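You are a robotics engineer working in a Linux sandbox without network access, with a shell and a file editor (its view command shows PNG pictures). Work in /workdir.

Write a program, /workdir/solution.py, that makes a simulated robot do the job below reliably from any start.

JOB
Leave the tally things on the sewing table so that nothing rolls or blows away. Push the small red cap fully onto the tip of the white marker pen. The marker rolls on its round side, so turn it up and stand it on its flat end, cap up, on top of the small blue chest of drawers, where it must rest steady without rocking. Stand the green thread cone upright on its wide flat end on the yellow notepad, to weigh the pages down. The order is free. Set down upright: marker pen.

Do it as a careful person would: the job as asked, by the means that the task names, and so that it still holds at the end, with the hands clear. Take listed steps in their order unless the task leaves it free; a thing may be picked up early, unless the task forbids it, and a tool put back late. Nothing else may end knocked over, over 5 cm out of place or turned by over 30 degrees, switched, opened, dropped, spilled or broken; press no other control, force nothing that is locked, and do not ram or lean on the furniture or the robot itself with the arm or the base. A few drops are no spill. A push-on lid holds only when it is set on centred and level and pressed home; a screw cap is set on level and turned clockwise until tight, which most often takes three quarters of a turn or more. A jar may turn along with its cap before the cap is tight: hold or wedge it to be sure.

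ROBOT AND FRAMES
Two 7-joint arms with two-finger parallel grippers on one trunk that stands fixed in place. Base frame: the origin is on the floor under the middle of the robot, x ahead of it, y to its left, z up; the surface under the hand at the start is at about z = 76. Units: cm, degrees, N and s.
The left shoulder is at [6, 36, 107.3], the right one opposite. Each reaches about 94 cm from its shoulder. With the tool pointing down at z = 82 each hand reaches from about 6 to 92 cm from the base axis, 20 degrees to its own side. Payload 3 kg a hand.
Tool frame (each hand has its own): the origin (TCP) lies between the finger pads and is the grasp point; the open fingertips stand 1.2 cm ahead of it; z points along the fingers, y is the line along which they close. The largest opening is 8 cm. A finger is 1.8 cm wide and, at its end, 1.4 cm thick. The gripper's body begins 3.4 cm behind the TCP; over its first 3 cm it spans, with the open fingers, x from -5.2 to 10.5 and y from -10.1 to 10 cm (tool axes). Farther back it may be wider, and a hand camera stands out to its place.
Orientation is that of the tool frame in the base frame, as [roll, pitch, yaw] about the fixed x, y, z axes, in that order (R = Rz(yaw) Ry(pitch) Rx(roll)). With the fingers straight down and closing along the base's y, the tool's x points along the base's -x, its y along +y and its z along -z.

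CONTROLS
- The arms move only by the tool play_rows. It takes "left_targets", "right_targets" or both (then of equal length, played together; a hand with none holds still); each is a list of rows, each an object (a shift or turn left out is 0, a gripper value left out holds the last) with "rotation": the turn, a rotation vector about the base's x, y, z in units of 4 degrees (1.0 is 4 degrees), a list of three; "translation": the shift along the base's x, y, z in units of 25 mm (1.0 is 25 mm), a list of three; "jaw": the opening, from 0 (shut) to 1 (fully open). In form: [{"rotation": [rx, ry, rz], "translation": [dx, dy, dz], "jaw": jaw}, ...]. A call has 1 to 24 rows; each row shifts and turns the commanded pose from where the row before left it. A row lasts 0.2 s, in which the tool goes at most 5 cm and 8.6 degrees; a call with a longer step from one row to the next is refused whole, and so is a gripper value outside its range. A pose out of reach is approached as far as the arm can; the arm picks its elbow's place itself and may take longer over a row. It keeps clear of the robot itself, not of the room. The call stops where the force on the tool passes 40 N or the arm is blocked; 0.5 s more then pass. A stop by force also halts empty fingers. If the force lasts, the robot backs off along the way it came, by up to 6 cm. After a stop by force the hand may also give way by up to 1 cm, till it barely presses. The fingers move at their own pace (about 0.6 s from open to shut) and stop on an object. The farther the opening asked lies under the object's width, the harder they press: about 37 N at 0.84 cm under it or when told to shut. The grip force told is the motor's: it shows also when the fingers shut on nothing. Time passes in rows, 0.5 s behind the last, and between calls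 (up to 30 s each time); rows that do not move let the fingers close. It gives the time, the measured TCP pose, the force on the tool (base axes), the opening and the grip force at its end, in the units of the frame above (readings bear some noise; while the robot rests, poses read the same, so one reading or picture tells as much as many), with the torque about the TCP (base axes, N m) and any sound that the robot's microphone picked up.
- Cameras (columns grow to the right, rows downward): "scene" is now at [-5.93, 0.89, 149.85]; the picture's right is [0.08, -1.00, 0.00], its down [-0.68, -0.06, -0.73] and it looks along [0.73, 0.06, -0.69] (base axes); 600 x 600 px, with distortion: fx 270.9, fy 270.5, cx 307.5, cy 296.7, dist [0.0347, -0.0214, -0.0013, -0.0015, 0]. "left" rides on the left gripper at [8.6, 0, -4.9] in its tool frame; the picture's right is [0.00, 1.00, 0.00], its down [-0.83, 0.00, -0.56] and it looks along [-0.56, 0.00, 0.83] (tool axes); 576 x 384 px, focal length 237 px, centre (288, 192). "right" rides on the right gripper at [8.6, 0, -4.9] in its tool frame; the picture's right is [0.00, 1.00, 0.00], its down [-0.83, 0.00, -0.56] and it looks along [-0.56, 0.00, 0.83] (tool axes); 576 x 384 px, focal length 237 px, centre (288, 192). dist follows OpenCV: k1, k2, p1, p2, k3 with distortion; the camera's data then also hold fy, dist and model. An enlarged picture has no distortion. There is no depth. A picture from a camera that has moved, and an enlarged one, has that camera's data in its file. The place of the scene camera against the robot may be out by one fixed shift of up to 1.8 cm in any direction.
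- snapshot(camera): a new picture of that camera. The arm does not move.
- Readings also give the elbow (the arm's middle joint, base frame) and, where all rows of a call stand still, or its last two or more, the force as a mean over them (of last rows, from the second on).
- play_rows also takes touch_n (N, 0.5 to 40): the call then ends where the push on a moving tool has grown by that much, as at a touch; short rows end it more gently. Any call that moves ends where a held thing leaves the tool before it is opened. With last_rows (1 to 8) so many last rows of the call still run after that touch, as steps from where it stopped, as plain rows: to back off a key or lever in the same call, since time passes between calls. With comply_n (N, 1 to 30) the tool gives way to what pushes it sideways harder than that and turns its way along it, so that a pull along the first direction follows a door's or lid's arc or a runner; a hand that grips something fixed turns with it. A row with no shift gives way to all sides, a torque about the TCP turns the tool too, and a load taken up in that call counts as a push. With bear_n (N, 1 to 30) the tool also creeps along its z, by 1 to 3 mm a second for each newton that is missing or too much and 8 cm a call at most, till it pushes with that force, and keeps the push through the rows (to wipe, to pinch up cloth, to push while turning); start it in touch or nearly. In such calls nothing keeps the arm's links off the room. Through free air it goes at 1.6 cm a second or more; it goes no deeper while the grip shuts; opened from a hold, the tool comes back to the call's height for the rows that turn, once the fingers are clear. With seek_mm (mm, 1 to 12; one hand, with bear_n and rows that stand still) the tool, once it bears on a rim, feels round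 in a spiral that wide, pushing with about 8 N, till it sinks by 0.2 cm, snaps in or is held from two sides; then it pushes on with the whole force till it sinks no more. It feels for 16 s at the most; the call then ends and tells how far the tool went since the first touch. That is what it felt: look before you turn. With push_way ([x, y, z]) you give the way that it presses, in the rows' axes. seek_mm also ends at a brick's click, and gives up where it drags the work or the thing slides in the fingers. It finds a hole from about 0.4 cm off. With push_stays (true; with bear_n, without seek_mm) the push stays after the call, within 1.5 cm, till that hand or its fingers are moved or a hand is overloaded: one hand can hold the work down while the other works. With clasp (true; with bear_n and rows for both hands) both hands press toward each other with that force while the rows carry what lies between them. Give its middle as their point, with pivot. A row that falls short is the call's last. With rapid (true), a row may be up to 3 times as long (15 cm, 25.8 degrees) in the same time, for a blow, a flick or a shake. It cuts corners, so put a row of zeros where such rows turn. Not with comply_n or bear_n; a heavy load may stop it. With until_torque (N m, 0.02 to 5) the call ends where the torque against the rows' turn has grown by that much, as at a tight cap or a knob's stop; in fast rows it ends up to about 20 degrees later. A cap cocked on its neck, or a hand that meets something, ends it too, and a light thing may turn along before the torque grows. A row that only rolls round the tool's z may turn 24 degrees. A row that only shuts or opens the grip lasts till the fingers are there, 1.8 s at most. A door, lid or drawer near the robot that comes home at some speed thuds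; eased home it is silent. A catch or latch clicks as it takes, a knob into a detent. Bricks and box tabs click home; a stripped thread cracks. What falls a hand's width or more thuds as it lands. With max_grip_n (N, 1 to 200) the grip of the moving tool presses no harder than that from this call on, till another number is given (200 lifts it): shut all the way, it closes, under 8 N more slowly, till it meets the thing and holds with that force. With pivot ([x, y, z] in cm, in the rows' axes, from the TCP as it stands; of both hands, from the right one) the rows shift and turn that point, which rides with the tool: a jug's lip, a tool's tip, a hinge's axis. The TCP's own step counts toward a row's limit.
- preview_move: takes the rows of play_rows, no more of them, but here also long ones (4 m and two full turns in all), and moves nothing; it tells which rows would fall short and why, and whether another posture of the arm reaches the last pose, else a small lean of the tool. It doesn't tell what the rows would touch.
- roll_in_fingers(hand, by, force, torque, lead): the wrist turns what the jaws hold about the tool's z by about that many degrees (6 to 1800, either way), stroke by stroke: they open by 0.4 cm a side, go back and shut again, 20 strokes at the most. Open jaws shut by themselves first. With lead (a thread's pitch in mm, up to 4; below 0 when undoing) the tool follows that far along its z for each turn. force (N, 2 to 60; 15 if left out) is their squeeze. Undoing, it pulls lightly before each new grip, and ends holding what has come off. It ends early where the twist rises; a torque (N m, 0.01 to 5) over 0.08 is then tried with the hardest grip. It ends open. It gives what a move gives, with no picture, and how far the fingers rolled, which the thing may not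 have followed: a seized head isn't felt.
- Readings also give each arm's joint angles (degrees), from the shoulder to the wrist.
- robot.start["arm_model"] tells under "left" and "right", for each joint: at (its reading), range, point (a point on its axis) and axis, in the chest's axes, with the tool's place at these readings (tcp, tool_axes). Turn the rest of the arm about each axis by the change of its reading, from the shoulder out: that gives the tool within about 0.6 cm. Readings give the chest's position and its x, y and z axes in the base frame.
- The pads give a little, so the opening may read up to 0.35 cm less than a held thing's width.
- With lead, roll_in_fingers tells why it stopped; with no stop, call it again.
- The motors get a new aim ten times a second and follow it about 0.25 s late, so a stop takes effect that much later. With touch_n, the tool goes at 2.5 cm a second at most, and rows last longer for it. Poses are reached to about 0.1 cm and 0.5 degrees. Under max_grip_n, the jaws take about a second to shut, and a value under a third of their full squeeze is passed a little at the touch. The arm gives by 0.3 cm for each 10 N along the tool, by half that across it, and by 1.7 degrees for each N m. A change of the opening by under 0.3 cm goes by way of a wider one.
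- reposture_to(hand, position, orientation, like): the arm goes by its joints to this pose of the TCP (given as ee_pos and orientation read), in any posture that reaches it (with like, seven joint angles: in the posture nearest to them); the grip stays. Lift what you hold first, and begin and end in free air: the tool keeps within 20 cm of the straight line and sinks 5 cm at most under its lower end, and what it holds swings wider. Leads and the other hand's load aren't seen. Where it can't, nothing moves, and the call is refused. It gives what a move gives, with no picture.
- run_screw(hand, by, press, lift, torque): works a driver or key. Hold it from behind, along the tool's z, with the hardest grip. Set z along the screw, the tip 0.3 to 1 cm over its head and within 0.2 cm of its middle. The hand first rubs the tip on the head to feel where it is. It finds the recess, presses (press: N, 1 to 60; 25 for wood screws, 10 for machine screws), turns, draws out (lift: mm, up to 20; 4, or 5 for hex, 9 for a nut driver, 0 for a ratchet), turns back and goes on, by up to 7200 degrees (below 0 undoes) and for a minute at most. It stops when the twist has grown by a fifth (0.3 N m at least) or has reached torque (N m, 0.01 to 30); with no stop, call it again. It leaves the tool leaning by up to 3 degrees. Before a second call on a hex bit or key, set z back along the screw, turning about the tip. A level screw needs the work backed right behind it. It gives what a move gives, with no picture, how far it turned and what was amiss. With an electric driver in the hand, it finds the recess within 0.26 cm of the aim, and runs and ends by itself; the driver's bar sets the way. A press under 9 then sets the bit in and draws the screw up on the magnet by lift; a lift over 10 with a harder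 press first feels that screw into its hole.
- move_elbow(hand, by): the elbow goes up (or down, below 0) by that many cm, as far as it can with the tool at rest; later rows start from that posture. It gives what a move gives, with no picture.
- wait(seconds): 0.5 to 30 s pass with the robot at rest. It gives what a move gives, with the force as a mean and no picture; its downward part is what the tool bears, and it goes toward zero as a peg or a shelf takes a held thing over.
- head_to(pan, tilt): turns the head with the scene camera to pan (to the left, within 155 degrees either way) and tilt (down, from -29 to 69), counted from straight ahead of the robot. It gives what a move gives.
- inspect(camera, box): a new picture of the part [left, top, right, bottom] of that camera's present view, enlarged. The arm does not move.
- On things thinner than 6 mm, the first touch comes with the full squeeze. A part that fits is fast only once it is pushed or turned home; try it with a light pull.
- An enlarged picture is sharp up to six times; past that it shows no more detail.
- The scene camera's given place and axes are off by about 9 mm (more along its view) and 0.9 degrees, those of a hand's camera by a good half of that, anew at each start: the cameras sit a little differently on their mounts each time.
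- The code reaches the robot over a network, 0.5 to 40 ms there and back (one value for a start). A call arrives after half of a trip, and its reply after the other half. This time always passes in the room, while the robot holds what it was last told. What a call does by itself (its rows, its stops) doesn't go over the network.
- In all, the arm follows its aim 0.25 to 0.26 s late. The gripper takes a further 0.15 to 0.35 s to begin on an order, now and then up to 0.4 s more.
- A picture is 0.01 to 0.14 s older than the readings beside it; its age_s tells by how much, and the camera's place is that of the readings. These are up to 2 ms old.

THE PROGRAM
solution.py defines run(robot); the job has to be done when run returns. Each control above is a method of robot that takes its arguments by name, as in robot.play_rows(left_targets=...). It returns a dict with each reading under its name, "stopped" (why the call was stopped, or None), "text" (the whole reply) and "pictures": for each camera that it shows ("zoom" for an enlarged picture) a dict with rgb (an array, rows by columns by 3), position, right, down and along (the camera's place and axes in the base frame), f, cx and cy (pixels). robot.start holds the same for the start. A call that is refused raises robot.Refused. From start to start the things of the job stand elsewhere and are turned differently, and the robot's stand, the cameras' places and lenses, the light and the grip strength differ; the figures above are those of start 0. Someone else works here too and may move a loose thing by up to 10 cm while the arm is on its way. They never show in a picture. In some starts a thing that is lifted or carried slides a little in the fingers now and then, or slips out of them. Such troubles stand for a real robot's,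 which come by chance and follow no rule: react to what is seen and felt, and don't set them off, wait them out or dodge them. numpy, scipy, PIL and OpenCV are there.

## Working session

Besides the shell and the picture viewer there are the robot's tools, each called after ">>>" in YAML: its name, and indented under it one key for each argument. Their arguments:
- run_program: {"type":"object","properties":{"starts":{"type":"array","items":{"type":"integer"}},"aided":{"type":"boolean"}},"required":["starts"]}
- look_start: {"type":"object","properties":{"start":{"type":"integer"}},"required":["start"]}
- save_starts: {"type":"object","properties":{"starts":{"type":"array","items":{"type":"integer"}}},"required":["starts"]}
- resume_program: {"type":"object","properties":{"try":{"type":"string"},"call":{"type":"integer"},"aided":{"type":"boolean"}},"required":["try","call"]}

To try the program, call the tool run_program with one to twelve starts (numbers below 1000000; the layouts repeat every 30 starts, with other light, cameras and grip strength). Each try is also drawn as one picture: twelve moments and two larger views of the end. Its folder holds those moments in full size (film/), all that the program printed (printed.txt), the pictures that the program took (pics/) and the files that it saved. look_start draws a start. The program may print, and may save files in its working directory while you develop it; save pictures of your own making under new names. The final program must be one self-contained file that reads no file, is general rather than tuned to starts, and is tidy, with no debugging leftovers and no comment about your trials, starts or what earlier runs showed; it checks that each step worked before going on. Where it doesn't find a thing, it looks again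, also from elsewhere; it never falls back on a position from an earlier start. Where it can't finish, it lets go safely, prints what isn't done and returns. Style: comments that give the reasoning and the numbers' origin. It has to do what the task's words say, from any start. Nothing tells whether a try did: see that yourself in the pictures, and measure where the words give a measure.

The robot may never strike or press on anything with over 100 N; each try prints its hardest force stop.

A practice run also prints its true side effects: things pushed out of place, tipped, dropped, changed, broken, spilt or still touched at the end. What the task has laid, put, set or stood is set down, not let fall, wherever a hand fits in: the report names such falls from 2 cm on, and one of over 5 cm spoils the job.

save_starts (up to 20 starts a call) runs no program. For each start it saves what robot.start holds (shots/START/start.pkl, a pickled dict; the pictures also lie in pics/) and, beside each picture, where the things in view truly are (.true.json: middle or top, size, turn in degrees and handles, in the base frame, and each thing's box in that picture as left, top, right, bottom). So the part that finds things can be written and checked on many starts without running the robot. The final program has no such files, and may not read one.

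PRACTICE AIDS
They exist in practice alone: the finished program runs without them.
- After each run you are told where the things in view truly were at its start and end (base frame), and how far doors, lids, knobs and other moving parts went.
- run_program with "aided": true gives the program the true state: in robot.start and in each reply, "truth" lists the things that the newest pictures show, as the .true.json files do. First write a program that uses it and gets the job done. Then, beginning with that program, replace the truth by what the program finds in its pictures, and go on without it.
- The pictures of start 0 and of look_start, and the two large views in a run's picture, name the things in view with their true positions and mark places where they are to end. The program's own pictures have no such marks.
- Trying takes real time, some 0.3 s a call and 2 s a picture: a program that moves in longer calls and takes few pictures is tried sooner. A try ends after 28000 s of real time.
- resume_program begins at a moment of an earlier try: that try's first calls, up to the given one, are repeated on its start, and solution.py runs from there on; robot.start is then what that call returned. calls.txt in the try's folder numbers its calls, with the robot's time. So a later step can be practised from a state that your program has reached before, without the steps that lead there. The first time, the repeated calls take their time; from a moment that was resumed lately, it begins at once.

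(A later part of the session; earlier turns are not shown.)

View /workdir/pics/show.png

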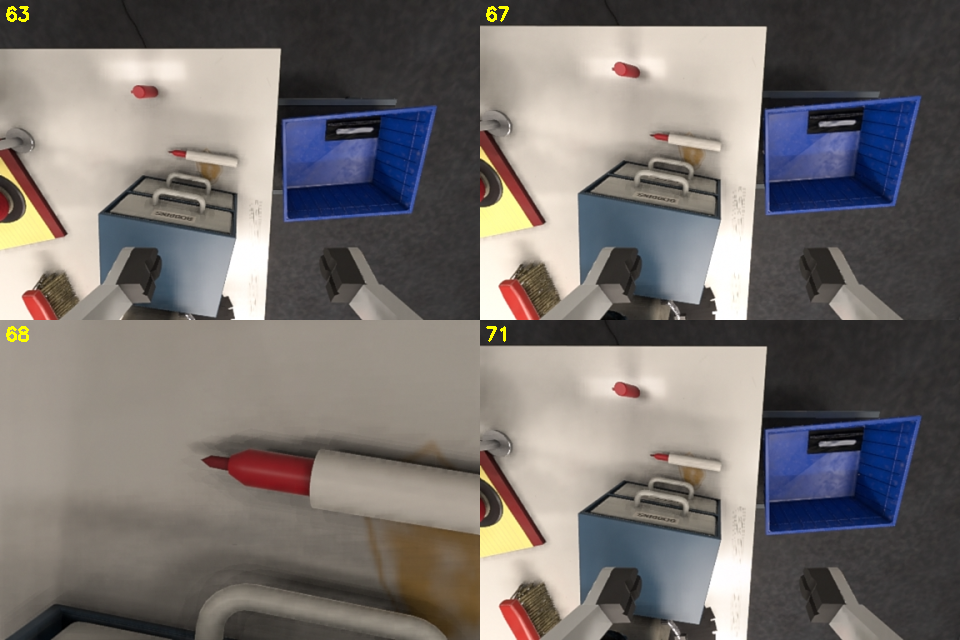

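```bash
cd /workdir && ls && wc -l src/*.py && cat build.sh && cat src/d_job.py
```

```text
ba.py
build.sh
cal.py
chs.py
data
dbg.py
ed.py
exp_mouth.py
ikt.py
lg.sh
lib0.py
mont.py
over.py
pc.py
pics
pm.py
pv.py
rp.py
runs
setA
setB
setC
setD
shots
show.py
solution.py
src
src_bak1
src_bak2
src_bak3
src_bak4
st_cap.py
st_cap2.py
start0
stats.py
t1.py
t_arm.py
t_c.py
t_drop.py
t_drop2.py
t_drop3.py
t_drop4.py
t_end.py
t_end2.py
t_held.py
t_hold.py
t_mask.py
t_ov.py
t_plan.py
t_reg.py
t_see.py
t_start.py
tab.py
th.sh
tr.py
tri.py
  189 src/a_head.py
  411 src/b_see.py
  319 src/c_move.py
  681 src/d_job.py
   17 src/x_drop.py
    8 src/x_hand.py
   27 src/x_lay.py
   34 src/x_lay2.py
   78 src/z_dev.py
 1764 total
#!/bin/bash
cd /workdir
if [ "$1" = final ]; then cat src/a_head.py src/b_see.py src/c_move.py src/d_job.py > solution.py
else cat src/a_head.py src/b_see.py src/c_move.py src/d_job.py src/z_dev.py $1 > solution.py; fi
python3 -c "import ast;ast.parse(open('solution.py').read())"
# ----------------------------------------------------------------------------------- the job

GOOD_FIT = 0.33             # misfit; a right match leaves under 0.2, a wrong one mostly over 0.5
HOVER = 7.0                 # this far back from a grip the thing is in the middle of the picture
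CLEAR_Z = 91.0              # with the TCP this high the fingers pass over cone, chest and standing pen
HEADINGS = np.arange(-240, 241, 15)
TILTS = (-45, -35, -25, -12, 0, 15, 30, 45, 60, 75)
LYING_TILTS = {-35: 8, -25: 0, -18: 0, -12: 0, -5: 0, 5: 8, 15: 12}     # with what speaks against each
HOOK_LEAN = 22.0            # leaning so, the cap's low rim passes the neck's top before its high rim lands


@dataclass(frozen=True)
class Grip:
    """How a kind of thing is taken."""
    standing: dict          # heights on its axis to choose from when it stands, each with what speaks against it
    lying: dict             # the same when it lies
    width: float
    opening: float          # with which the fingers come to it
    askew: int              # the most by which this opening lets them come askew to it when it lies
    lift: float = 2.5       # how high over a surface it is carried

    def fits(self, opening):
        return 0.7 < opening / self.width < 1.4


# Standing things are taken high, so that their tops stay off the gripper's body. A lying one is
# taken near its middle, yet far enough from its foot for the hand to clear the table once it is level.
# The cone can slide 3.2 cm and still be held; it should then not yet catch on the pad.
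GRIPS = {CONE: Grip({9.2: 0}, {7.0: 0, 8.5: 5}, 5.2, 8.0, 12, 4.2),
         PEN: Grip({7.0: 0}, {5.8: 0, 4.6: 2, 7.0: 12, 8.0: 20}, 1.7, 4.5, 36),
         CAP: Grip({2.5: 0, 3.3: 5}, {2.5: 0, 3.2: 3}, 1.8, 4.5, 36),
         CAPPED: Grip({11.25: 0}, {6.5: 0, 5.0: 3, 8.0: 3, 11.25: 10}, 1.7, 4.5, 36)}


def settled(hold):
    """The pose of a thing in the tool once the flat pads have pushed it straight and to their middle."""
    axis = hold[:3, 2]
    on_axis = moved(hold, UP * (-hold[:3, 3] @ axis))
    turn = np.eye(4)
    turn[:3, :3] = Rotation.align_vectors([axis * (1, 0, 1)], [axis])[0].as_matrix()
    return pose(on_axis * (1, 0, 1)) @ turn @ pose(-on_axis) @ hold


def framing(shape, matrix, margin):
    """Points that a picture of a thing's coloured parts has to take in."""
    return surroundings(np.vstack(shape.coloured), matrix, margin)


class Job:
    def __init__(self, robot):
        self.link = Link(robot)
        self.arms = [Arm(name, self.link) for name in HANDS]
        self.scene = None
        self.loose = [CHEST, CONE, PAD, CAP, PEN]       # large things first: they hide the small ones

    # Finding things

    def scene_view(self, picture=None):
        picture = picture or self.link.call("snapshot", camera="scene")["pictures"]["scene"]
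        camera = np.eye(4)
        camera[:3] = np.c_[picture["right"], picture["down"], picture["along"], picture["position"]]
        return View(picture, camera, white_gains(picture))

    def survey(self):
        pictures = self.link.robot.start["pictures"]
        hand_views = [arm.view_of(pictures[arm.name]) for arm in self.arms]
        views = hand_views + [self.scene_view(pictures["scene"])]
        table = find_table(views)
        for pan in (0, 45, -45, 90, -90):
            if table is None:
                self.link.call("head_to", pan=pan, tilt=45)
                views.append(self.scene_view())
                table = find_table(views)
        if table is None:
            raise Trouble("the table was not found")
        self.scene = Scene(table)
        for arm, other in zip(self.arms, self.arms[::-1]):
            arm.scene, arm.other = self.scene, other
        for arm, view in zip(self.arms, hand_views):
            self.look(arm, view)

    def look(self, arm, view=None):
        """Bring what is known of the loose things up to date with what a hand's camera shows."""
        scene, things = self.scene, self.scene.things
        view = view or arm.view_of(arm.snapshot())
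        close_ups = {}

        def explains(shape, point):
            gap = view.project(moved(things[shape], shape.middle)) - view.project(point)
            return np.linalg.norm(gap) * view.depth(point) / view.f < 1.5

        def close_up(point):
            pixel = tuple(view.project(point).round())
            if pixel not in close_ups:
                close_ups[pixel] = arm.view_of(arm.close_up(point + block(*[(-2.8, 2.8)] * 3)))
            return close_ups[pixel]

        for shape in self.loose:
            if shape is arm.load:
                continue
            known, lacking = scene.agreement(view, shape)
            unseen = shape in things and known == np.inf
            patches = scene.patches(view, shape)
            if shape.colour != "red":
                results = [scene.match(view, shape, *patch) for patch in patches]
            elif unseen or lacking < 0.5 or shape in things and any(explains(shape, point) for point, _ in patches):
                continue
            else:   # a few pixels wide in the whole picture, so each patch that may be it is enlarged
                results = [scene.match(close_up(point), shape, point, floor) for point, floor in patches
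                           if not any(other.colour == "red" and explains(other, point) for other in things)]
            error, matrix = best(results)
            # What is known gives way only to a clearly better match.
            if error < (0.08 if unseen else min(0.6 * known, GOOD_FIT)):
                things[shape] = matrix
            elif 0.55 < lacking < np.inf and view.depth(things[shape][:3, 3]) < 40:
                scene.forget(shape)     # it is gone; farther off, a pole could have hidden it

    def focus(self, arm, shape, picture=None):
        """Measure a thing from close by, where it is thought to be; forget it if it is not there."""
        matrix = self.scene.things.get(shape)
        if matrix is None:
            return False
        view = arm.view_of(picture or arm.close_up(framing(shape, matrix, 1.0)))
        point = moved(matrix, shape.middle)
        error, matrix = self.scene.match(view, shape, point, self.scene.floor(point))
        # The glossy table mirrors things and widens their outlines, so a match in the expected place may be poorer.
        if error < GOOD_FIT or error < 1.7 * GOOD_FIT and np.linalg.norm(moved(matrix, shape.middle) - point) < 0.4:
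            self.scene.things[shape] = matrix
            return True
        self.scene.forget(shape)
        return False

    def nearest_arms(self, point):
        return sorted(self.arms, key=lambda arm: np.linalg.norm(arm.chain.points[0] - point))

    def peer(self, point, side=0):
        """Look at a point from above, from a height at which the hand clears all loose things."""
        facing = heading_of(self.scene.table[:3, 0]) + side
        stances = np.array([(0, 0, 0, facing + turn, 0, tilt)
                            for tilt in (15, 0, 30, -15) for turn in (0, -25, 25, -50, 50)], float)
        for stance in stances:
            camera = tool_pose(stance) @ CAMERA_MOUNT
            sight = camera[:3, :3] @ (0, -0.1, 1)       # a little above the picture's middle, off the fingers
            stance[:3] = point + sight * (TABLE_Z + 27 + camera[2, 3] - point[2]) / sight[2] - camera[:3, 3]
        for arm in self.nearest_arms(point):
            costs = arm.cost(np.stack([np.tile(arm.aim, (len(stances), 1)), stances], 1), arm.reading("joint angles"),
                             8, self.scene.obstacles(), ends_only=True)[0] + np.arange(len(stances)) / 5
            if np.isfinite(costs).any():
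                arm.travel(stances[np.argsort(costs)[:min(np.isfinite(costs).sum(), 4)]], 8.0)
                self.look(arm)
                return

    def likely_points(self, shape):
        """Where to look for a thing: where it last was, where the head sees its colour, then all over."""
        if shape in self.scene.last_seen:
            yield self.scene.last_seen[shape][:3, 3], 0
        for point, _ in self.scene.patches(self.scene_view(), shape):
            yield point, 0
        for side in (0, -70, 70):
            for x, y in ((14, 22), (14, -24), (32, 22), (34, -24), (14, 4), (48, -20)):
                yield moved(self.scene.table, (x, y, 0)), side

    def need(self, shape):
        """The pose of a thing, after a search if it is not known."""
        if shape not in self.scene.things and any(arm.load for arm in self.arms):
            raise Trouble(f"the {shape.name} is out of sight, and a search needs empty hands")
        for point, side in self.likely_points(shape) if shape not in self.scene.things else ():
            try:
                self.peer(point, side)
            except Trouble as trouble:
                print(f"While looking for the {shape.name}: {trouble}.")
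            if shape in self.scene.things:
                break
        if shape not in self.scene.things:
            raise Missing(f"the {shape.name} is nowhere to be seen on the table")
        return self.scene.things[shape]

    def check_hold(self, arm, picture=None):
        """Make sure that the load is still held, and measure how it now sits in the fingers."""
        shape = arm.load
        if not GRIPS[shape].fits(arm.opening):
            raise Trouble(f"the {shape.name} is no longer in the fingers")
        for margin in (1.2, 5.0):
            view = arm.view_of(picture or arm.close_up(framing(shape, arm.pose @ arm.hold, margin)))
            error, hold = self.scene.match_held(view, shape, arm.pose, arm.hold)
            if error < GOOD_FIT:
                arm.hold = hold
                return
            picture = None
        raise Trouble(f"the {shape.name} does not show in the fingers as it should")

    # Choosing grips and places

    def grips(self, shape, matrix, to_stand):
        """Stances from which a thing can be gripped, what speaks against each, and where on it they grip."""
        grip = GRIPS[shape]
        facing = heading_of(matrix[:3, 2])
        if stands(matrix):
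            choices = [(along, heading, tilt, cost) for along, cost in grip.standing.items()
                       for heading in HEADINGS for tilt in TILTS]
        elif to_stand:
            # The camera is on the side of its top, so that it still shows when the thing is turned up.
            # Where room is short the pads may close askew: they then turn the thing into line.
            choices = [(along, facing + turn + askew, tilt, cost + abs(askew) / 2 + tilt_cost)
                       for along, cost in grip.lying.items() for tilt, tilt_cost in LYING_TILTS.items()
                       for turn in (-180, 180) for askew in range(-grip.askew, grip.askew + 1, 12)]
        else:
            # Only to move it, any grip of the wide open fingers will do; the cap even fits in lengthwise.
            most = {CONE: 15, CAP: 90}.get(shape, 45)
            askews = {heading: abs((heading - facing + 90) % 180 - 90) for heading in facing % 15 + HEADINGS}
            choices = [(along, heading, tilt, cost + askew / 3 + abs(tilt) / 8)
                       for at, cost in grip.lying.items() for along in (at, shape.height - at)
                       for tilt in TILTS for heading, askew in askews.items() if askew < most + 1]
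        alongs, headings, tilts, costs = np.array(choices, float).T
        points = moved(matrix, np.outer(alongs, UP))
        if shape is CONE and not stands(matrix):    # taken at its axis, it would reach up to the gripper's body
            points[:, 2] += 0.6
        # The corners of the fingertips, 1.2 cm ahead and 0.9 cm aside, stay 0.2 cm off the surface.
        lowest = 1.2 * np.cos(np.radians(tilts)) + 0.9 * np.abs(np.sin(np.radians(tilts)))
        points[:, 2] = np.maximum(points[:, 2], self.scene.floor(points[0]) + lowest + 0.2)
        stances = np.c_[points, headings, 0 * tilts, tilts]
        turns = tool_turns(stances)
        balls = local(matrix, HAND_BALLS[:, :3] @ np.swapaxes(turns, 1, 2) + points[:, None])
        gaps = np.min([prism.distance(balls) - HAND_BALLS[:, 3] for prism in shape.prisms], (0, 2))
        costs[gaps < 0.5] = np.inf
        if not stands(matrix):      # as it is turned into line, its ends should not push anything aside
            lines = np.cross(turns[..., 1], UP)
            lines *= np.sign(lines @ matrix[:3, 2:3])
            ends = points + lines * np.stack([-alongs, shape.height - alongs])[..., None]
            costs += 20 * np.maximum(RADIUS - self.scene.room(ends, skip=(shape,)).min(0), 0)
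        elif shape in (CAP, CAPPED):
            # The clip meets a pad when it points some 35 degrees off the way along them, and its
            # direction is seen to about 15 degrees.
            across = np.abs(turns[..., 1] @ matrix[:3, 0])
            costs += 3 * across + 25 * np.clip((across - 0.35) / 0.27, 0, 1) ** 2
        return stances, costs, alongs

    def reach(self, arm, origins, joints, stances, shape, opening, floor, hook=False):
        """The cost of working at each of some stances, coming from origins, and the joints there."""
        under = [base for base in (CHEST, PAD) if abs(TABLE_Z + base.height - floor) < 0.3]
        obstacles = self.scene.obstacles(skip=[shape, *under, *[PEN] * hook])
        away = drawn_back(stances, 1 if hook else HOVER)
        costs, joints = arm.cost(np.stack([np.broadcast_to(origins, away.shape), away], 1), joints,
                                 opening, obstacles, floor=floor, ends_only=True)
        free = np.isfinite(costs)
        if free.any():
            more, joints[free] = arm.cost(np.stack([away, stances], 1)[free], joints[free], opening, obstacles,
                                          floor=floor)
            costs[free] += more
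        return costs, joints

    def places(self, arm, origin, joints, shape, hold, spots):
        """Stances that stand a held thing on one of spots [(foot, cost)], best first, with cost and joints."""
        stances = np.array([upright(hold, np.zeros(3), heading) for heading in HEADINGS])
< truncated lines 327-443 >
... fingertips come near the table, is crept.
            for short, step in ((0.7, 0.5), (0, 0.1)):
                grip = shifted(grip, self.confirm(arm, shape))
                touched = arm.play([drawn_back(grip, short)], cm=step, touch_n=4)
                if touched and np.linalg.norm((arm.aim - grip)[:3]) > 0.4:
                    raise Trouble(f"the fingers touched something on their way to the {shape.name}")
            arm.grip(0)
            if not (GRIPS[shape].fits(arm.opening) if stages else arm.opening > 1):
                raise Trouble(f"the fingers shut to {arm.opening:.1f} cm, which is not the {shape.name}'s width")
        except Trouble:
            arm.grip(opening)
            arm.play([hover], cm=1.0)
            raise
        arm.load, arm.hold = shape, settled(np.linalg.inv(arm.pose) @ self.scene.remove(shape))
        return arm

    def lift(self, arm):
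        """Raise the load to the height at which it is carried, and see how it sits."""
        for _ in range(4):
            points = np.vstack(arm.load.parts(arm.pose @ arm.hold))
            lack = self.scene.floor(points.mean(0)) + GRIPS[arm.load].lift - points[:, 2].min()
            if lack < 0.7:
                return
            with suppress(Slid):
                arm.go([shifted(arm.aim, UP * lack)], cm=1.0)
            self.check_hold(arm)

    def bring(self, arm, spots, height):
        """Carry the load to that height over the best of the spots; returns the spot."""
        for _ in range(4):
            stances = self.places(arm, arm.aim, arm.reading("joint angles"), arm.load, arm.hold, spots)[0][:8]
            if not len(stances):
                break
            try:
                chosen = stances[arm.travel([shifted(stance, UP * height) for stance in stances])]
                return moved(tool_pose(chosen), arm.hold[:3, 3])
            except Slid:
                self.check_hold(arm)
                self.lift(arm)
        raise Trouble(f"the {arm.name} hand cannot bring the {arm.load.name} to its place")

    def set_down(self, arm, spots):
        """Stand the load upright on one of the spots that spots() names, let go and draw back."""
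        shape = arm.load
        for _ in range(5):
            foot = self.bring(arm, spots(), GRIPS[shape].lift)
            self.check_hold(arm)
            self.look(arm)
            if min(np.linalg.norm(foot - other) for other, _ in spots()) > 1.5:     # the place has been moved
                continue
            try:
                arm.go([upright(arm.hold, foot + UP * 2.0, arm.aim[3])], cm=0.7, degrees=3)
                if not arm.play([upright(arm.hold, foot - UP * 1.2, arm.aim[3])], cm=0.15, touch_n=2):
                    raise Trouble(f"the {shape.name} met no surface where it was to stand")
                return self.let_go(arm, foot)
            except Slid:
                self.check_hold(arm)
                self.lift(arm)
        raise Trouble(f"the {shape.name} did not come to stand on its place")

    def let_go(self, arm, foot):
        """Release a load that stands on the point foot, draw back and see that it stays standing."""
        shape = arm.load
        self.scene.things[shape] = pose(foot)
        arm.load = arm.hold = None
        # Loosened first, the fingers still hem it in while it settles on its foot.
        arm.grip(arm.opening + 0.6)
        arm.grip(GRIPS[shape].opening)
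        arm.go([drawn_back(arm.aim, HOVER)], cm=1.0)
        self.look(arm)
        if not self.focus(arm, shape) or not stands(self.scene.things[shape]):
            raise Trouble(f"the {shape.name} does not stand where it was set down")

    def give_up_load(self, arm):
        """Lower whatever is between the fingers until it bears on something, let go and rise."""
        arm.grip(0)     # fingers that have just lost a thing take a moment to meet
        drop = arm.aim[2] - self.scene.floor(arm.aim[:3]) - 1.5
        if arm.opening > 0.5 and drop > 0 and arm.reading("mean force")[2] < 0.8:      # more, and it bears already
            with suppress(Trouble):
                arm.play([shifted(arm.aim, -UP * drop)], cm=0.15, touch_n=2)
        self.scene.last_seen[arm.load] = pose((*arm.aim[:2], self.scene.floor(arm.aim[:3])))
        arm.load = arm.hold = None
        arm.grip(min(arm.opening + 2.8, 8))
        arm.go([shifted(arm.aim, UP * np.clip(CLEAR_Z - arm.aim[2], 4, 12))], cm=0.5, touch_n=4)
        self.look(arm)

    # Capping

    def line_up(self, arm):
        """Hold the cap over the pen, and measure both in one picture, so that camera errors cancel."""
        for _ in range(4):
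            if not stands(self.need(PEN)):
                raise Trouble("the pen is no longer standing")
            top = self.bring(arm, [(self.neck_top(), 0)], 3.0)
            # A tilted hand looks down along the cap, which then hides the neck: it is held just so far
            # beyond the pen that the lines of sight past its clip clear the neck, 2.5 to 5.5 cm under it.
            x, _, z = (tool_pose(upright(arm.hold, np.zeros(3), 0)) @ arm.mount)[:3, 3]
            hidden_from = min(x - (1.3 + x) * (z + below) / max(z - rim, 0.1)
                              for rim in (0, CAP_HEIGHT) for below in (2.5, 5.5))
            beyond = moved(pose((0, 0, 0), "Z", arm.aim[3]), (max(0.6 - hidden_from, 0), 0, 0))
            with suppress(Slid):
                arm.travel([shifted(arm.aim, beyond)])
            self.look(arm)
            if PEN in self.scene.things:
                picture = arm.close_up(np.vstack([framing(PEN, self.scene.things[PEN], 0.5),
                                                  framing(CAP, arm.pose @ arm.hold, 0.5)]))
                self.check_hold(arm, picture)
                if self.focus(arm, PEN, picture) and np.linalg.norm(self.neck_top() - top) < 1.0:
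                    return
        raise Trouble("the cap could not be lined up with the pen")

    def slip_on(self, arm):
        """Get the cap's mouth 1 cm down over the neck; returns whether it went.

        The bore is only some 0.3 mm wider than the neck. If a straight try lands on the neck, the
        cap is leaned, its low rim is hooked round the neck, and it is straightened as it sinks.
        """
        top, heading = self.neck_top(), arm.aim[3]

        def at(rise, aside=0.0, lean=0.0):
            stance = upright(arm.hold, np.zeros(3), heading) + (0, 0, 0, 0, 0, lean)
            mouth = top + moved(pose((0, 0, 0), "Z", heading), (aside, 0, rise))
            return shifted(stance, mouth - moved(tool_pose(stance), arm.hold[:3, 3]))

        def feel(*stances):
            return arm.play(stances, cm=0.15, degrees=3, touch_n=3)

        def mouth_height():
            return moved(arm.pose, arm.hold[:3, 3])[2] - top[2]

        arm.go([at(3.0), at(1.6)], cm=0.7)
        if not feel(at(-1.0)):
            return True
        if mouth_height() < 0.55:    # higher up it stands on the nib, too far off for the hook
            top[2] += mouth_height()
            ways = np.array([[at(0.55), at(0.5, 0.25 * side, HOOK_LEAN * side)] for side in (1, -1)])
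            costs = arm.cost(ways, arm.reading("joint angles"), arm.opening, self.scene.obstacles(skip=(PEN,)))[0]
            side = (1, -1)[np.argmin(costs)]
            lean = HOOK_LEAN * side
            arm.go([at(0.55)])
            if np.isfinite(costs.min()):
                feel(at(0.5, 0.25 * side, lean), at(0.1, 0.25 * side, lean), at(0, -0.3 * side, lean),
                     at(-0.25, -0.3 * side), at(-1.0))
            if mouth_height() < -0.8:
                return True
        arm.go([shifted(arm.aim, UP * 0.6), at(1.6), at(3.0)], cm=0.5, degrees=4)
        return False

    def press_home(self, arm):
        """Push the cap down, with the table bearing the pen; returns whether it is heard or seen to be home."""
        for force in (22, 30):
            reply = self.link.call("play_rows", **{arm.name + "_targets": [{}] * 24}, bear_n=force, push_way=[0, 0, -1])
            arm.aim = arm.stance
            if "snap" in reply["text"]:
                return True
        self.check_hold(arm)
        if moved(arm.pose, arm.hold[:3, 3])[2] < self.scene.things[PEN][2, 3] + BARREL_TOP + 0.1:
            return True
        arm.go([shifted(arm.aim, UP * 5.5)], cm=0.5)
        return False

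    def cap_pen(self):
        """Cap the standing pen and carry it by its cap on to the chest."""
        arm = self.take(CAP, lambda: [([(self.neck_top(), 0)], 0), (self.spots_on(CHEST), BARREL_TOP)])
        self.lift(arm)
        for _ in range(3):      # after that a fresh grip has the better chance
            self.line_up(arm)
            if self.slip_on(arm) and self.press_home(arm):
                break
        else:
            raise Trouble("the cap would not go home on the pen")
        foot = self.scene.remove(PEN)[:3, 3]
        self.loose = [CHEST, CONE, PAD, CAPPED]
        arm.load, arm.hold = CAPPED, arm.hold @ pose(-UP * BARREL_TOP)
        if arm.aim[2] - foot[2] > CAPPED.height - 1:    # the cap has slid and is barely held: take it anew
            self.let_go(arm, foot)
        else:
            self.lift(arm)
            self.set_down(arm, lambda: self.spots_on(CHEST))

    # The two errands

    def stands_on(self, shape, base):
        matrix = self.need(shape)
        self.need(base)
        return (stands(matrix) and self.scene.over(base, matrix[:3, 3], 3.5)
                and abs(matrix[2, 3] - TABLE_Z - base.height) < 1)

    def transfer(self, shape, spots):
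        arm = self.take(shape, lambda: [(spots(), 0)])
        self.lift(arm)
        self.set_down(arm, spots)

    def stand_on_table(self, shape, at_least=0.0):
        near = moved(self.need(shape), shape.middle)
        self.transfer(shape, lambda: self.free_spots(shape, near, at_least))

    def lay_anew(self, shape):
        """Take a lying thing in any grip and lay it in a free place, where it can be turned up."""
        near = moved(self.need(shape), shape.middle)
        arm = self.take(shape)
        arm.go([shifted(arm.aim, UP * 2.5)], cm=1.0)
        goals, costs = [], []
        for (foot, cost), heading in product(self.free_spots(shape, near, at_least=8.0), HEADINGS):
            goal = np.r_[arm.aim[:3], heading, arm.aim[4:]]
            there = tool_pose(goal) @ arm.hold
            goals.append(shifted(goal, (foot - moved(there, UP * shape.height / 2)) * (1, 1, 0)))
            # Its top should point at the robot, but some 35 degrees aside, or the wrist would be straight.
            costs.append(cost + abs(abs(heading_of(-there[:3, 2] @ self.scene.table[:3, :3])) - 35) / 3)
        goals = np.reshape(goals, (-1, 6))
        costs += self.reach(arm, arm.aim, arm.reading("joint angles"), goals, shape, 8.0, TABLE_Z)[0]
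        arm.travel(goals[np.argsort(costs)[:8]])
        self.give_up_load(arm)

    def make_way(self, shape):
        """What cannot go in one move may go in two or three; and cap and pen may hem each other in."""
        lies = not stands(self.need(shape))
        if lies or shape is not CAP:
            with suppress(Awkward):
                return self.stand_on_table(shape, at_least=8.0)
        if lies:
            with suppress(Awkward):
                return self.lay_anew(shape)
        if shape in (CAP, PEN):
            self.stand_on_table(PEN if shape is CAP else CAP, at_least=8.0)

    def cone_step(self):
        """Do the next thing for the cone; returns True if nothing was left to do."""
        if self.stands_on(CONE, PAD):
            return True
        self.transfer(CONE, lambda: self.spots_on(PAD))
        return False

    def marker_step(self):
        """Do the next thing for the marker; returns True if nothing was left to do."""
        if CAPPED in self.loose:
            if self.stands_on(CAPPED, CHEST):
                return True
            self.transfer(CAPPED, lambda: self.spots_on(CHEST))
        else:
            self.need(CAP)
            self.need(CHEST)
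            if stands(self.need(PEN)):
                self.cap_pen()
            else:
                self.stand_on_table(PEN)
        return False

    def recover(self):
        """After trouble: stand what is still held on the table, or else let it go gently."""
        for arm in self.arms:
            shape = arm.load
            if shape:
                with suppress(Trouble):
                    self.check_hold(arm)
                    self.set_down(arm, lambda: self.free_spots(shape, arm.aim[:3]))
            if arm.load:
                with suppress(Trouble):
                    self.give_up_load(arm)

    def park(self, arm):
        """Take a hand back to a little over where it began, if there is a free way."""
        if np.linalg.norm((arm.aim - arm.home)[:2]) > 1:
            with suppress(Trouble):
                arm.travel([shifted(arm.home, UP * rise) for rise in (3, 8, 14)], 8.0)
                self.look(arm)

    def attempt(self, step):
        """Repeat an errand's step until nothing is left to do; returns whether that was reached."""
        setbacks, awkward = Counter(), None
        for _ in range(16):
            try:
                if awkward:
                    self.make_way(awkward)
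                elif step():
                    return True
                awkward = None
            except Trouble as trouble:
                print(f"Setback: {trouble}.")
                self.recover()
                setbacks[str(trouble)] += 1
                if isinstance(trouble, Missing) or setbacks[str(trouble)] > 3:
                    break
                awkward = trouble.shape if isinstance(trouble, Awkward) and not awkward else None
        return False

    def run(self):
        """Do the job; returns what is not done."""
        self.survey()
        errands = [(self.cone_step, "the cone does not stand on the notepad"),
                   (self.marker_step, "the marker does not stand capped on the chest")]
        # The standing marker is easily upset, so it comes last. But where the cone is far from both
        # hands, one arm must reach round the thread stand for it, and is badly posed for fine work after.
        if all(np.linalg.norm((self.need(CONE)[:3, 3] - arm.home[:3])[:2]) > 40 for arm in self.arms):
            errands.reverse()
        for _ in range(2):      # the second round sees to what was undone in the meantime
            undone = []
            for step, text in errands:
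                if not self.attempt(step):
                    undone.append(text)
                for arm in self.arms:
                    self.park(arm)
        return undone


def run(robot):
    try:
        undone = Job(robot).run()
    except Trouble as trouble:
        undone = [str(trouble), "neither the cone nor the marker has been put away"]
    print("Not done: " + "; ".join(undone) + "." if undone else "Done.")
```

```bash
cd /workdir && sed -n 222,350p src/d_job.py
```

```text
        turns = tool_turns(stances)
        balls = local(matrix, HAND_BALLS[:, :3] @ np.swapaxes(turns, 1, 2) + points[:, None])
        gaps = np.min([prism.distance(balls) - HAND_BALLS[:, 3] for prism in shape.prisms], (0, 2))
        costs[gaps < 0.5] = np.inf
        if not stands(matrix):      # as it is turned into line, its ends should not push anything aside
            lines = np.cross(turns[..., 1], UP)
            lines *= np.sign(lines @ matrix[:3, 2:3])
            ends = points + lines * np.stack([-alongs, shape.height - alongs])[..., None]
            costs += 20 * np.maximum(RADIUS - self.scene.room(ends, skip=(shape,)).min(0), 0)
        elif shape in (CAP, CAPPED):
            # The clip meets a pad when it points some 35 degrees off the way along them, and its
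            # direction is seen to about 15 degrees.
            across = np.abs(turns[..., 1] @ matrix[:3, 0])
            costs += 3 * across + 25 * np.clip((across - 0.35) / 0.27, 0, 1) ** 2
        return stances, costs, alongs

    def reach(self, arm, origins, joints, stances, shape, opening, floor, hook=False):
        """The cost of working at each of some stances, coming from origins, and the joints there."""
        under = [base for base in (CHEST, PAD) if abs(TABLE_Z + base.height - floor) < 0.3]
        obstacles = self.scene.obstacles(skip=[shape, *under, *[PEN] * hook])
        away = drawn_back(stances, 1 if hook else HOVER)
        costs, joints = arm.cost(np.stack([np.broadcast_to(origins, away.shape), away], 1), joints,
                                 opening, obstacles, floor=floor, ends_only=True)
        free = np.isfinite(costs)
        if free.any():
            more, joints[free] = arm.cost(np.stack([away, stances], 1)[free], joints[free], opening, obstacles,
                                          floor=floor)
            costs[free] += more
        return costs, joints

    def places(self, arm, origin, joints, shape, hold, spots):
        """Stances that stand a held thing on one of spots [(foot, cost)], best first, with cost and joints."""
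        stances = np.array([upright(hold, np.zeros(3), heading) for heading in HEADINGS])
        stances = np.vstack([shifted(stances, np.tile(foot, (len(stances), 1))) for foot, _ in spots])
        foot = spots[0][0]
        hook = shape is CAP and PEN in self.scene.things and bool(np.linalg.norm(foot - self.neck_top()) < 3)
        floor = TABLE_Z if hook else foot[2]
        costs, joints = self.reach(arm, origin, joints, stances, shape, GRIPS[shape].opening, floor, hook)
        costs += np.repeat([cost for _, cost in spots], len(HEADINGS))
        order = np.argsort(costs)[:np.isfinite(costs).sum()]
        return stances[order], costs[order], joints[order]

    def plan(self, arm, shape, opening, stages):
        """Grips, best first, with which a thing can be stood at a spot of each stage in turn.

        A stage is (spots, height of the thing's origin over the spot).
        """
        matrix = self.scene.things[shape]
        stances, costs, alongs = self.grips(shape, matrix, to_stand=bool(stages))
        floor = self.scene.floor(moved(matrix, shape.middle))
        more, joints = self.reach(arm, arm.aim, arm.reading("joint angles"), stances, shape, opening, floor)
        costs += more
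        totals, good = np.full(len(stances), np.inf), 0
        # Where a thing can be put depends on where and at what tilt it is gripped, not on the heading.
        while good < 10 and np.isfinite(costs).any():
            first = np.argmin(costs)
            origin, posture, onward = stances[first], joints[first], 0
            hold = settled(np.linalg.inv(tool_pose(origin)) @ matrix)
            for index, (spots, rise) in enumerate(stages):
                ends, end_costs, end_joints = self.places(arm, origin, posture, shape, hold @ pose(-UP * rise), spots)
                if not len(ends):
                    onward += 100 if index else np.inf      # after a first stage it can be taken anew
                    break
                origin, posture, onward = ends[0], end_joints[0], onward + end_costs[0]
            alike = (alongs == alongs[first]) & (stances[:, 5] == stances[first, 5])
            totals[alike], costs[alike] = costs[alike] + onward, np.inf
            good += onward < 100
        return stances[np.argsort(totals)[:min(np.isfinite(totals).sum(), 6)]]

    def spots_on(self, base):
        """The middle of the chest or pad, and places round it that are still well in from the edges."""
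        matrix, (half_x, half_y, _) = self.need(base), base.prisms[0].half
        offsets = [(x * (half_x - 6), y * (half_y - 6)) for x in (0, -1, 1) for y in (0, -1, 1)]
        return [(moved(matrix, (x, y, base.height)), 2.5 * np.hypot(x, y)) for x, y in offsets]

    def free_spots(self, shape, near, at_least=0.0):
        """Places on the table where a thing can stand with room round it: near a point, but that far from it."""
        grid = np.array([(x, y, 0) for x in range(5, 35, 2) for y in range(-35, 36, 2)], float)
        feet = moved(self.scene.table, grid)
        room = self.scene.room(feet + 5 * UP, skip=(shape, PAD))
        costs = 50 * np.exp(-room / 3) + 70 * np.exp(-self.scene.from_edge(feet) / 4)
        # The level hand needs room behind it, which the front of the table has; and a short way is a safe one.
        way = np.linalg.norm((feet - near)[:, :2], axis=1)
        costs += grid[:, 0] / 3 + way / 6 + (way / 8) ** 2
        for other in {CAP, PEN} & set(self.scene.things) - {shape}:     # the hand that takes either is 20 cm wide
            apart = np.linalg.norm((feet - moved(self.scene.things[other], other.middle))[:, :2], axis=1)
            costs += 10 * np.exp((12 - apart) / 2)
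        free, spots = (room > shape.prisms[0].radius + 2) & (way >= at_least), []
        for index in np.argsort(costs):
            foot = feet[index]
            distinct = all(np.linalg.norm(foot - other) > 4.5 for other, _ in spots)
            if free[index] and distinct and len(spots) < 10 and not self.scene.over(PAD, foot, -7):
                spots.append((foot, costs[index]))
        return spots

    def neck_top(self):
        return moved(self.scene.things[PEN], UP * NECK_TOP)

    # Taking and setting down

    def approach(self, shape, opening, stages):
        """Bring a hand over a thing and see it from there; returns the arm and the stance of its grip."""
        watching, doubted = None, False
        for _ in range(6):
            point = moved(self.need(shape), shape.middle)
            onward = stages() if stages else []
            for arm in self.nearest_arms(point):
                grips = self.plan(arm, shape, opening, onward)
                if len(grips):
                    break
            else:
                if watching or doubted:
                    raise Awkward(shape)
                self.scene.forget(shape)    # it may have been seen wrongly from afar
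                doubted = True
                continue
            # The hand stays high until it has looked, for things may have been moved meanwhile.
            stations = drawn_back(grips, HOVER)
            stations[:, 2] = np.maximum(stations[:, 2], CLEAR_Z)
            off = stations - arm.aim
            near = (np.linalg.norm(off[:, :3], axis=1) < 3) & (np.abs(off[:, 3:]).max(1) < 8)
            if arm is watching and near.any():
                return arm, grips[near.argmax()]
            try:
                arm.travel(stations, opening)
            except Blocked:
                raise Awkward(shape) from None
            self.look(arm)
            watching = arm if self.focus(arm, shape) else None
```

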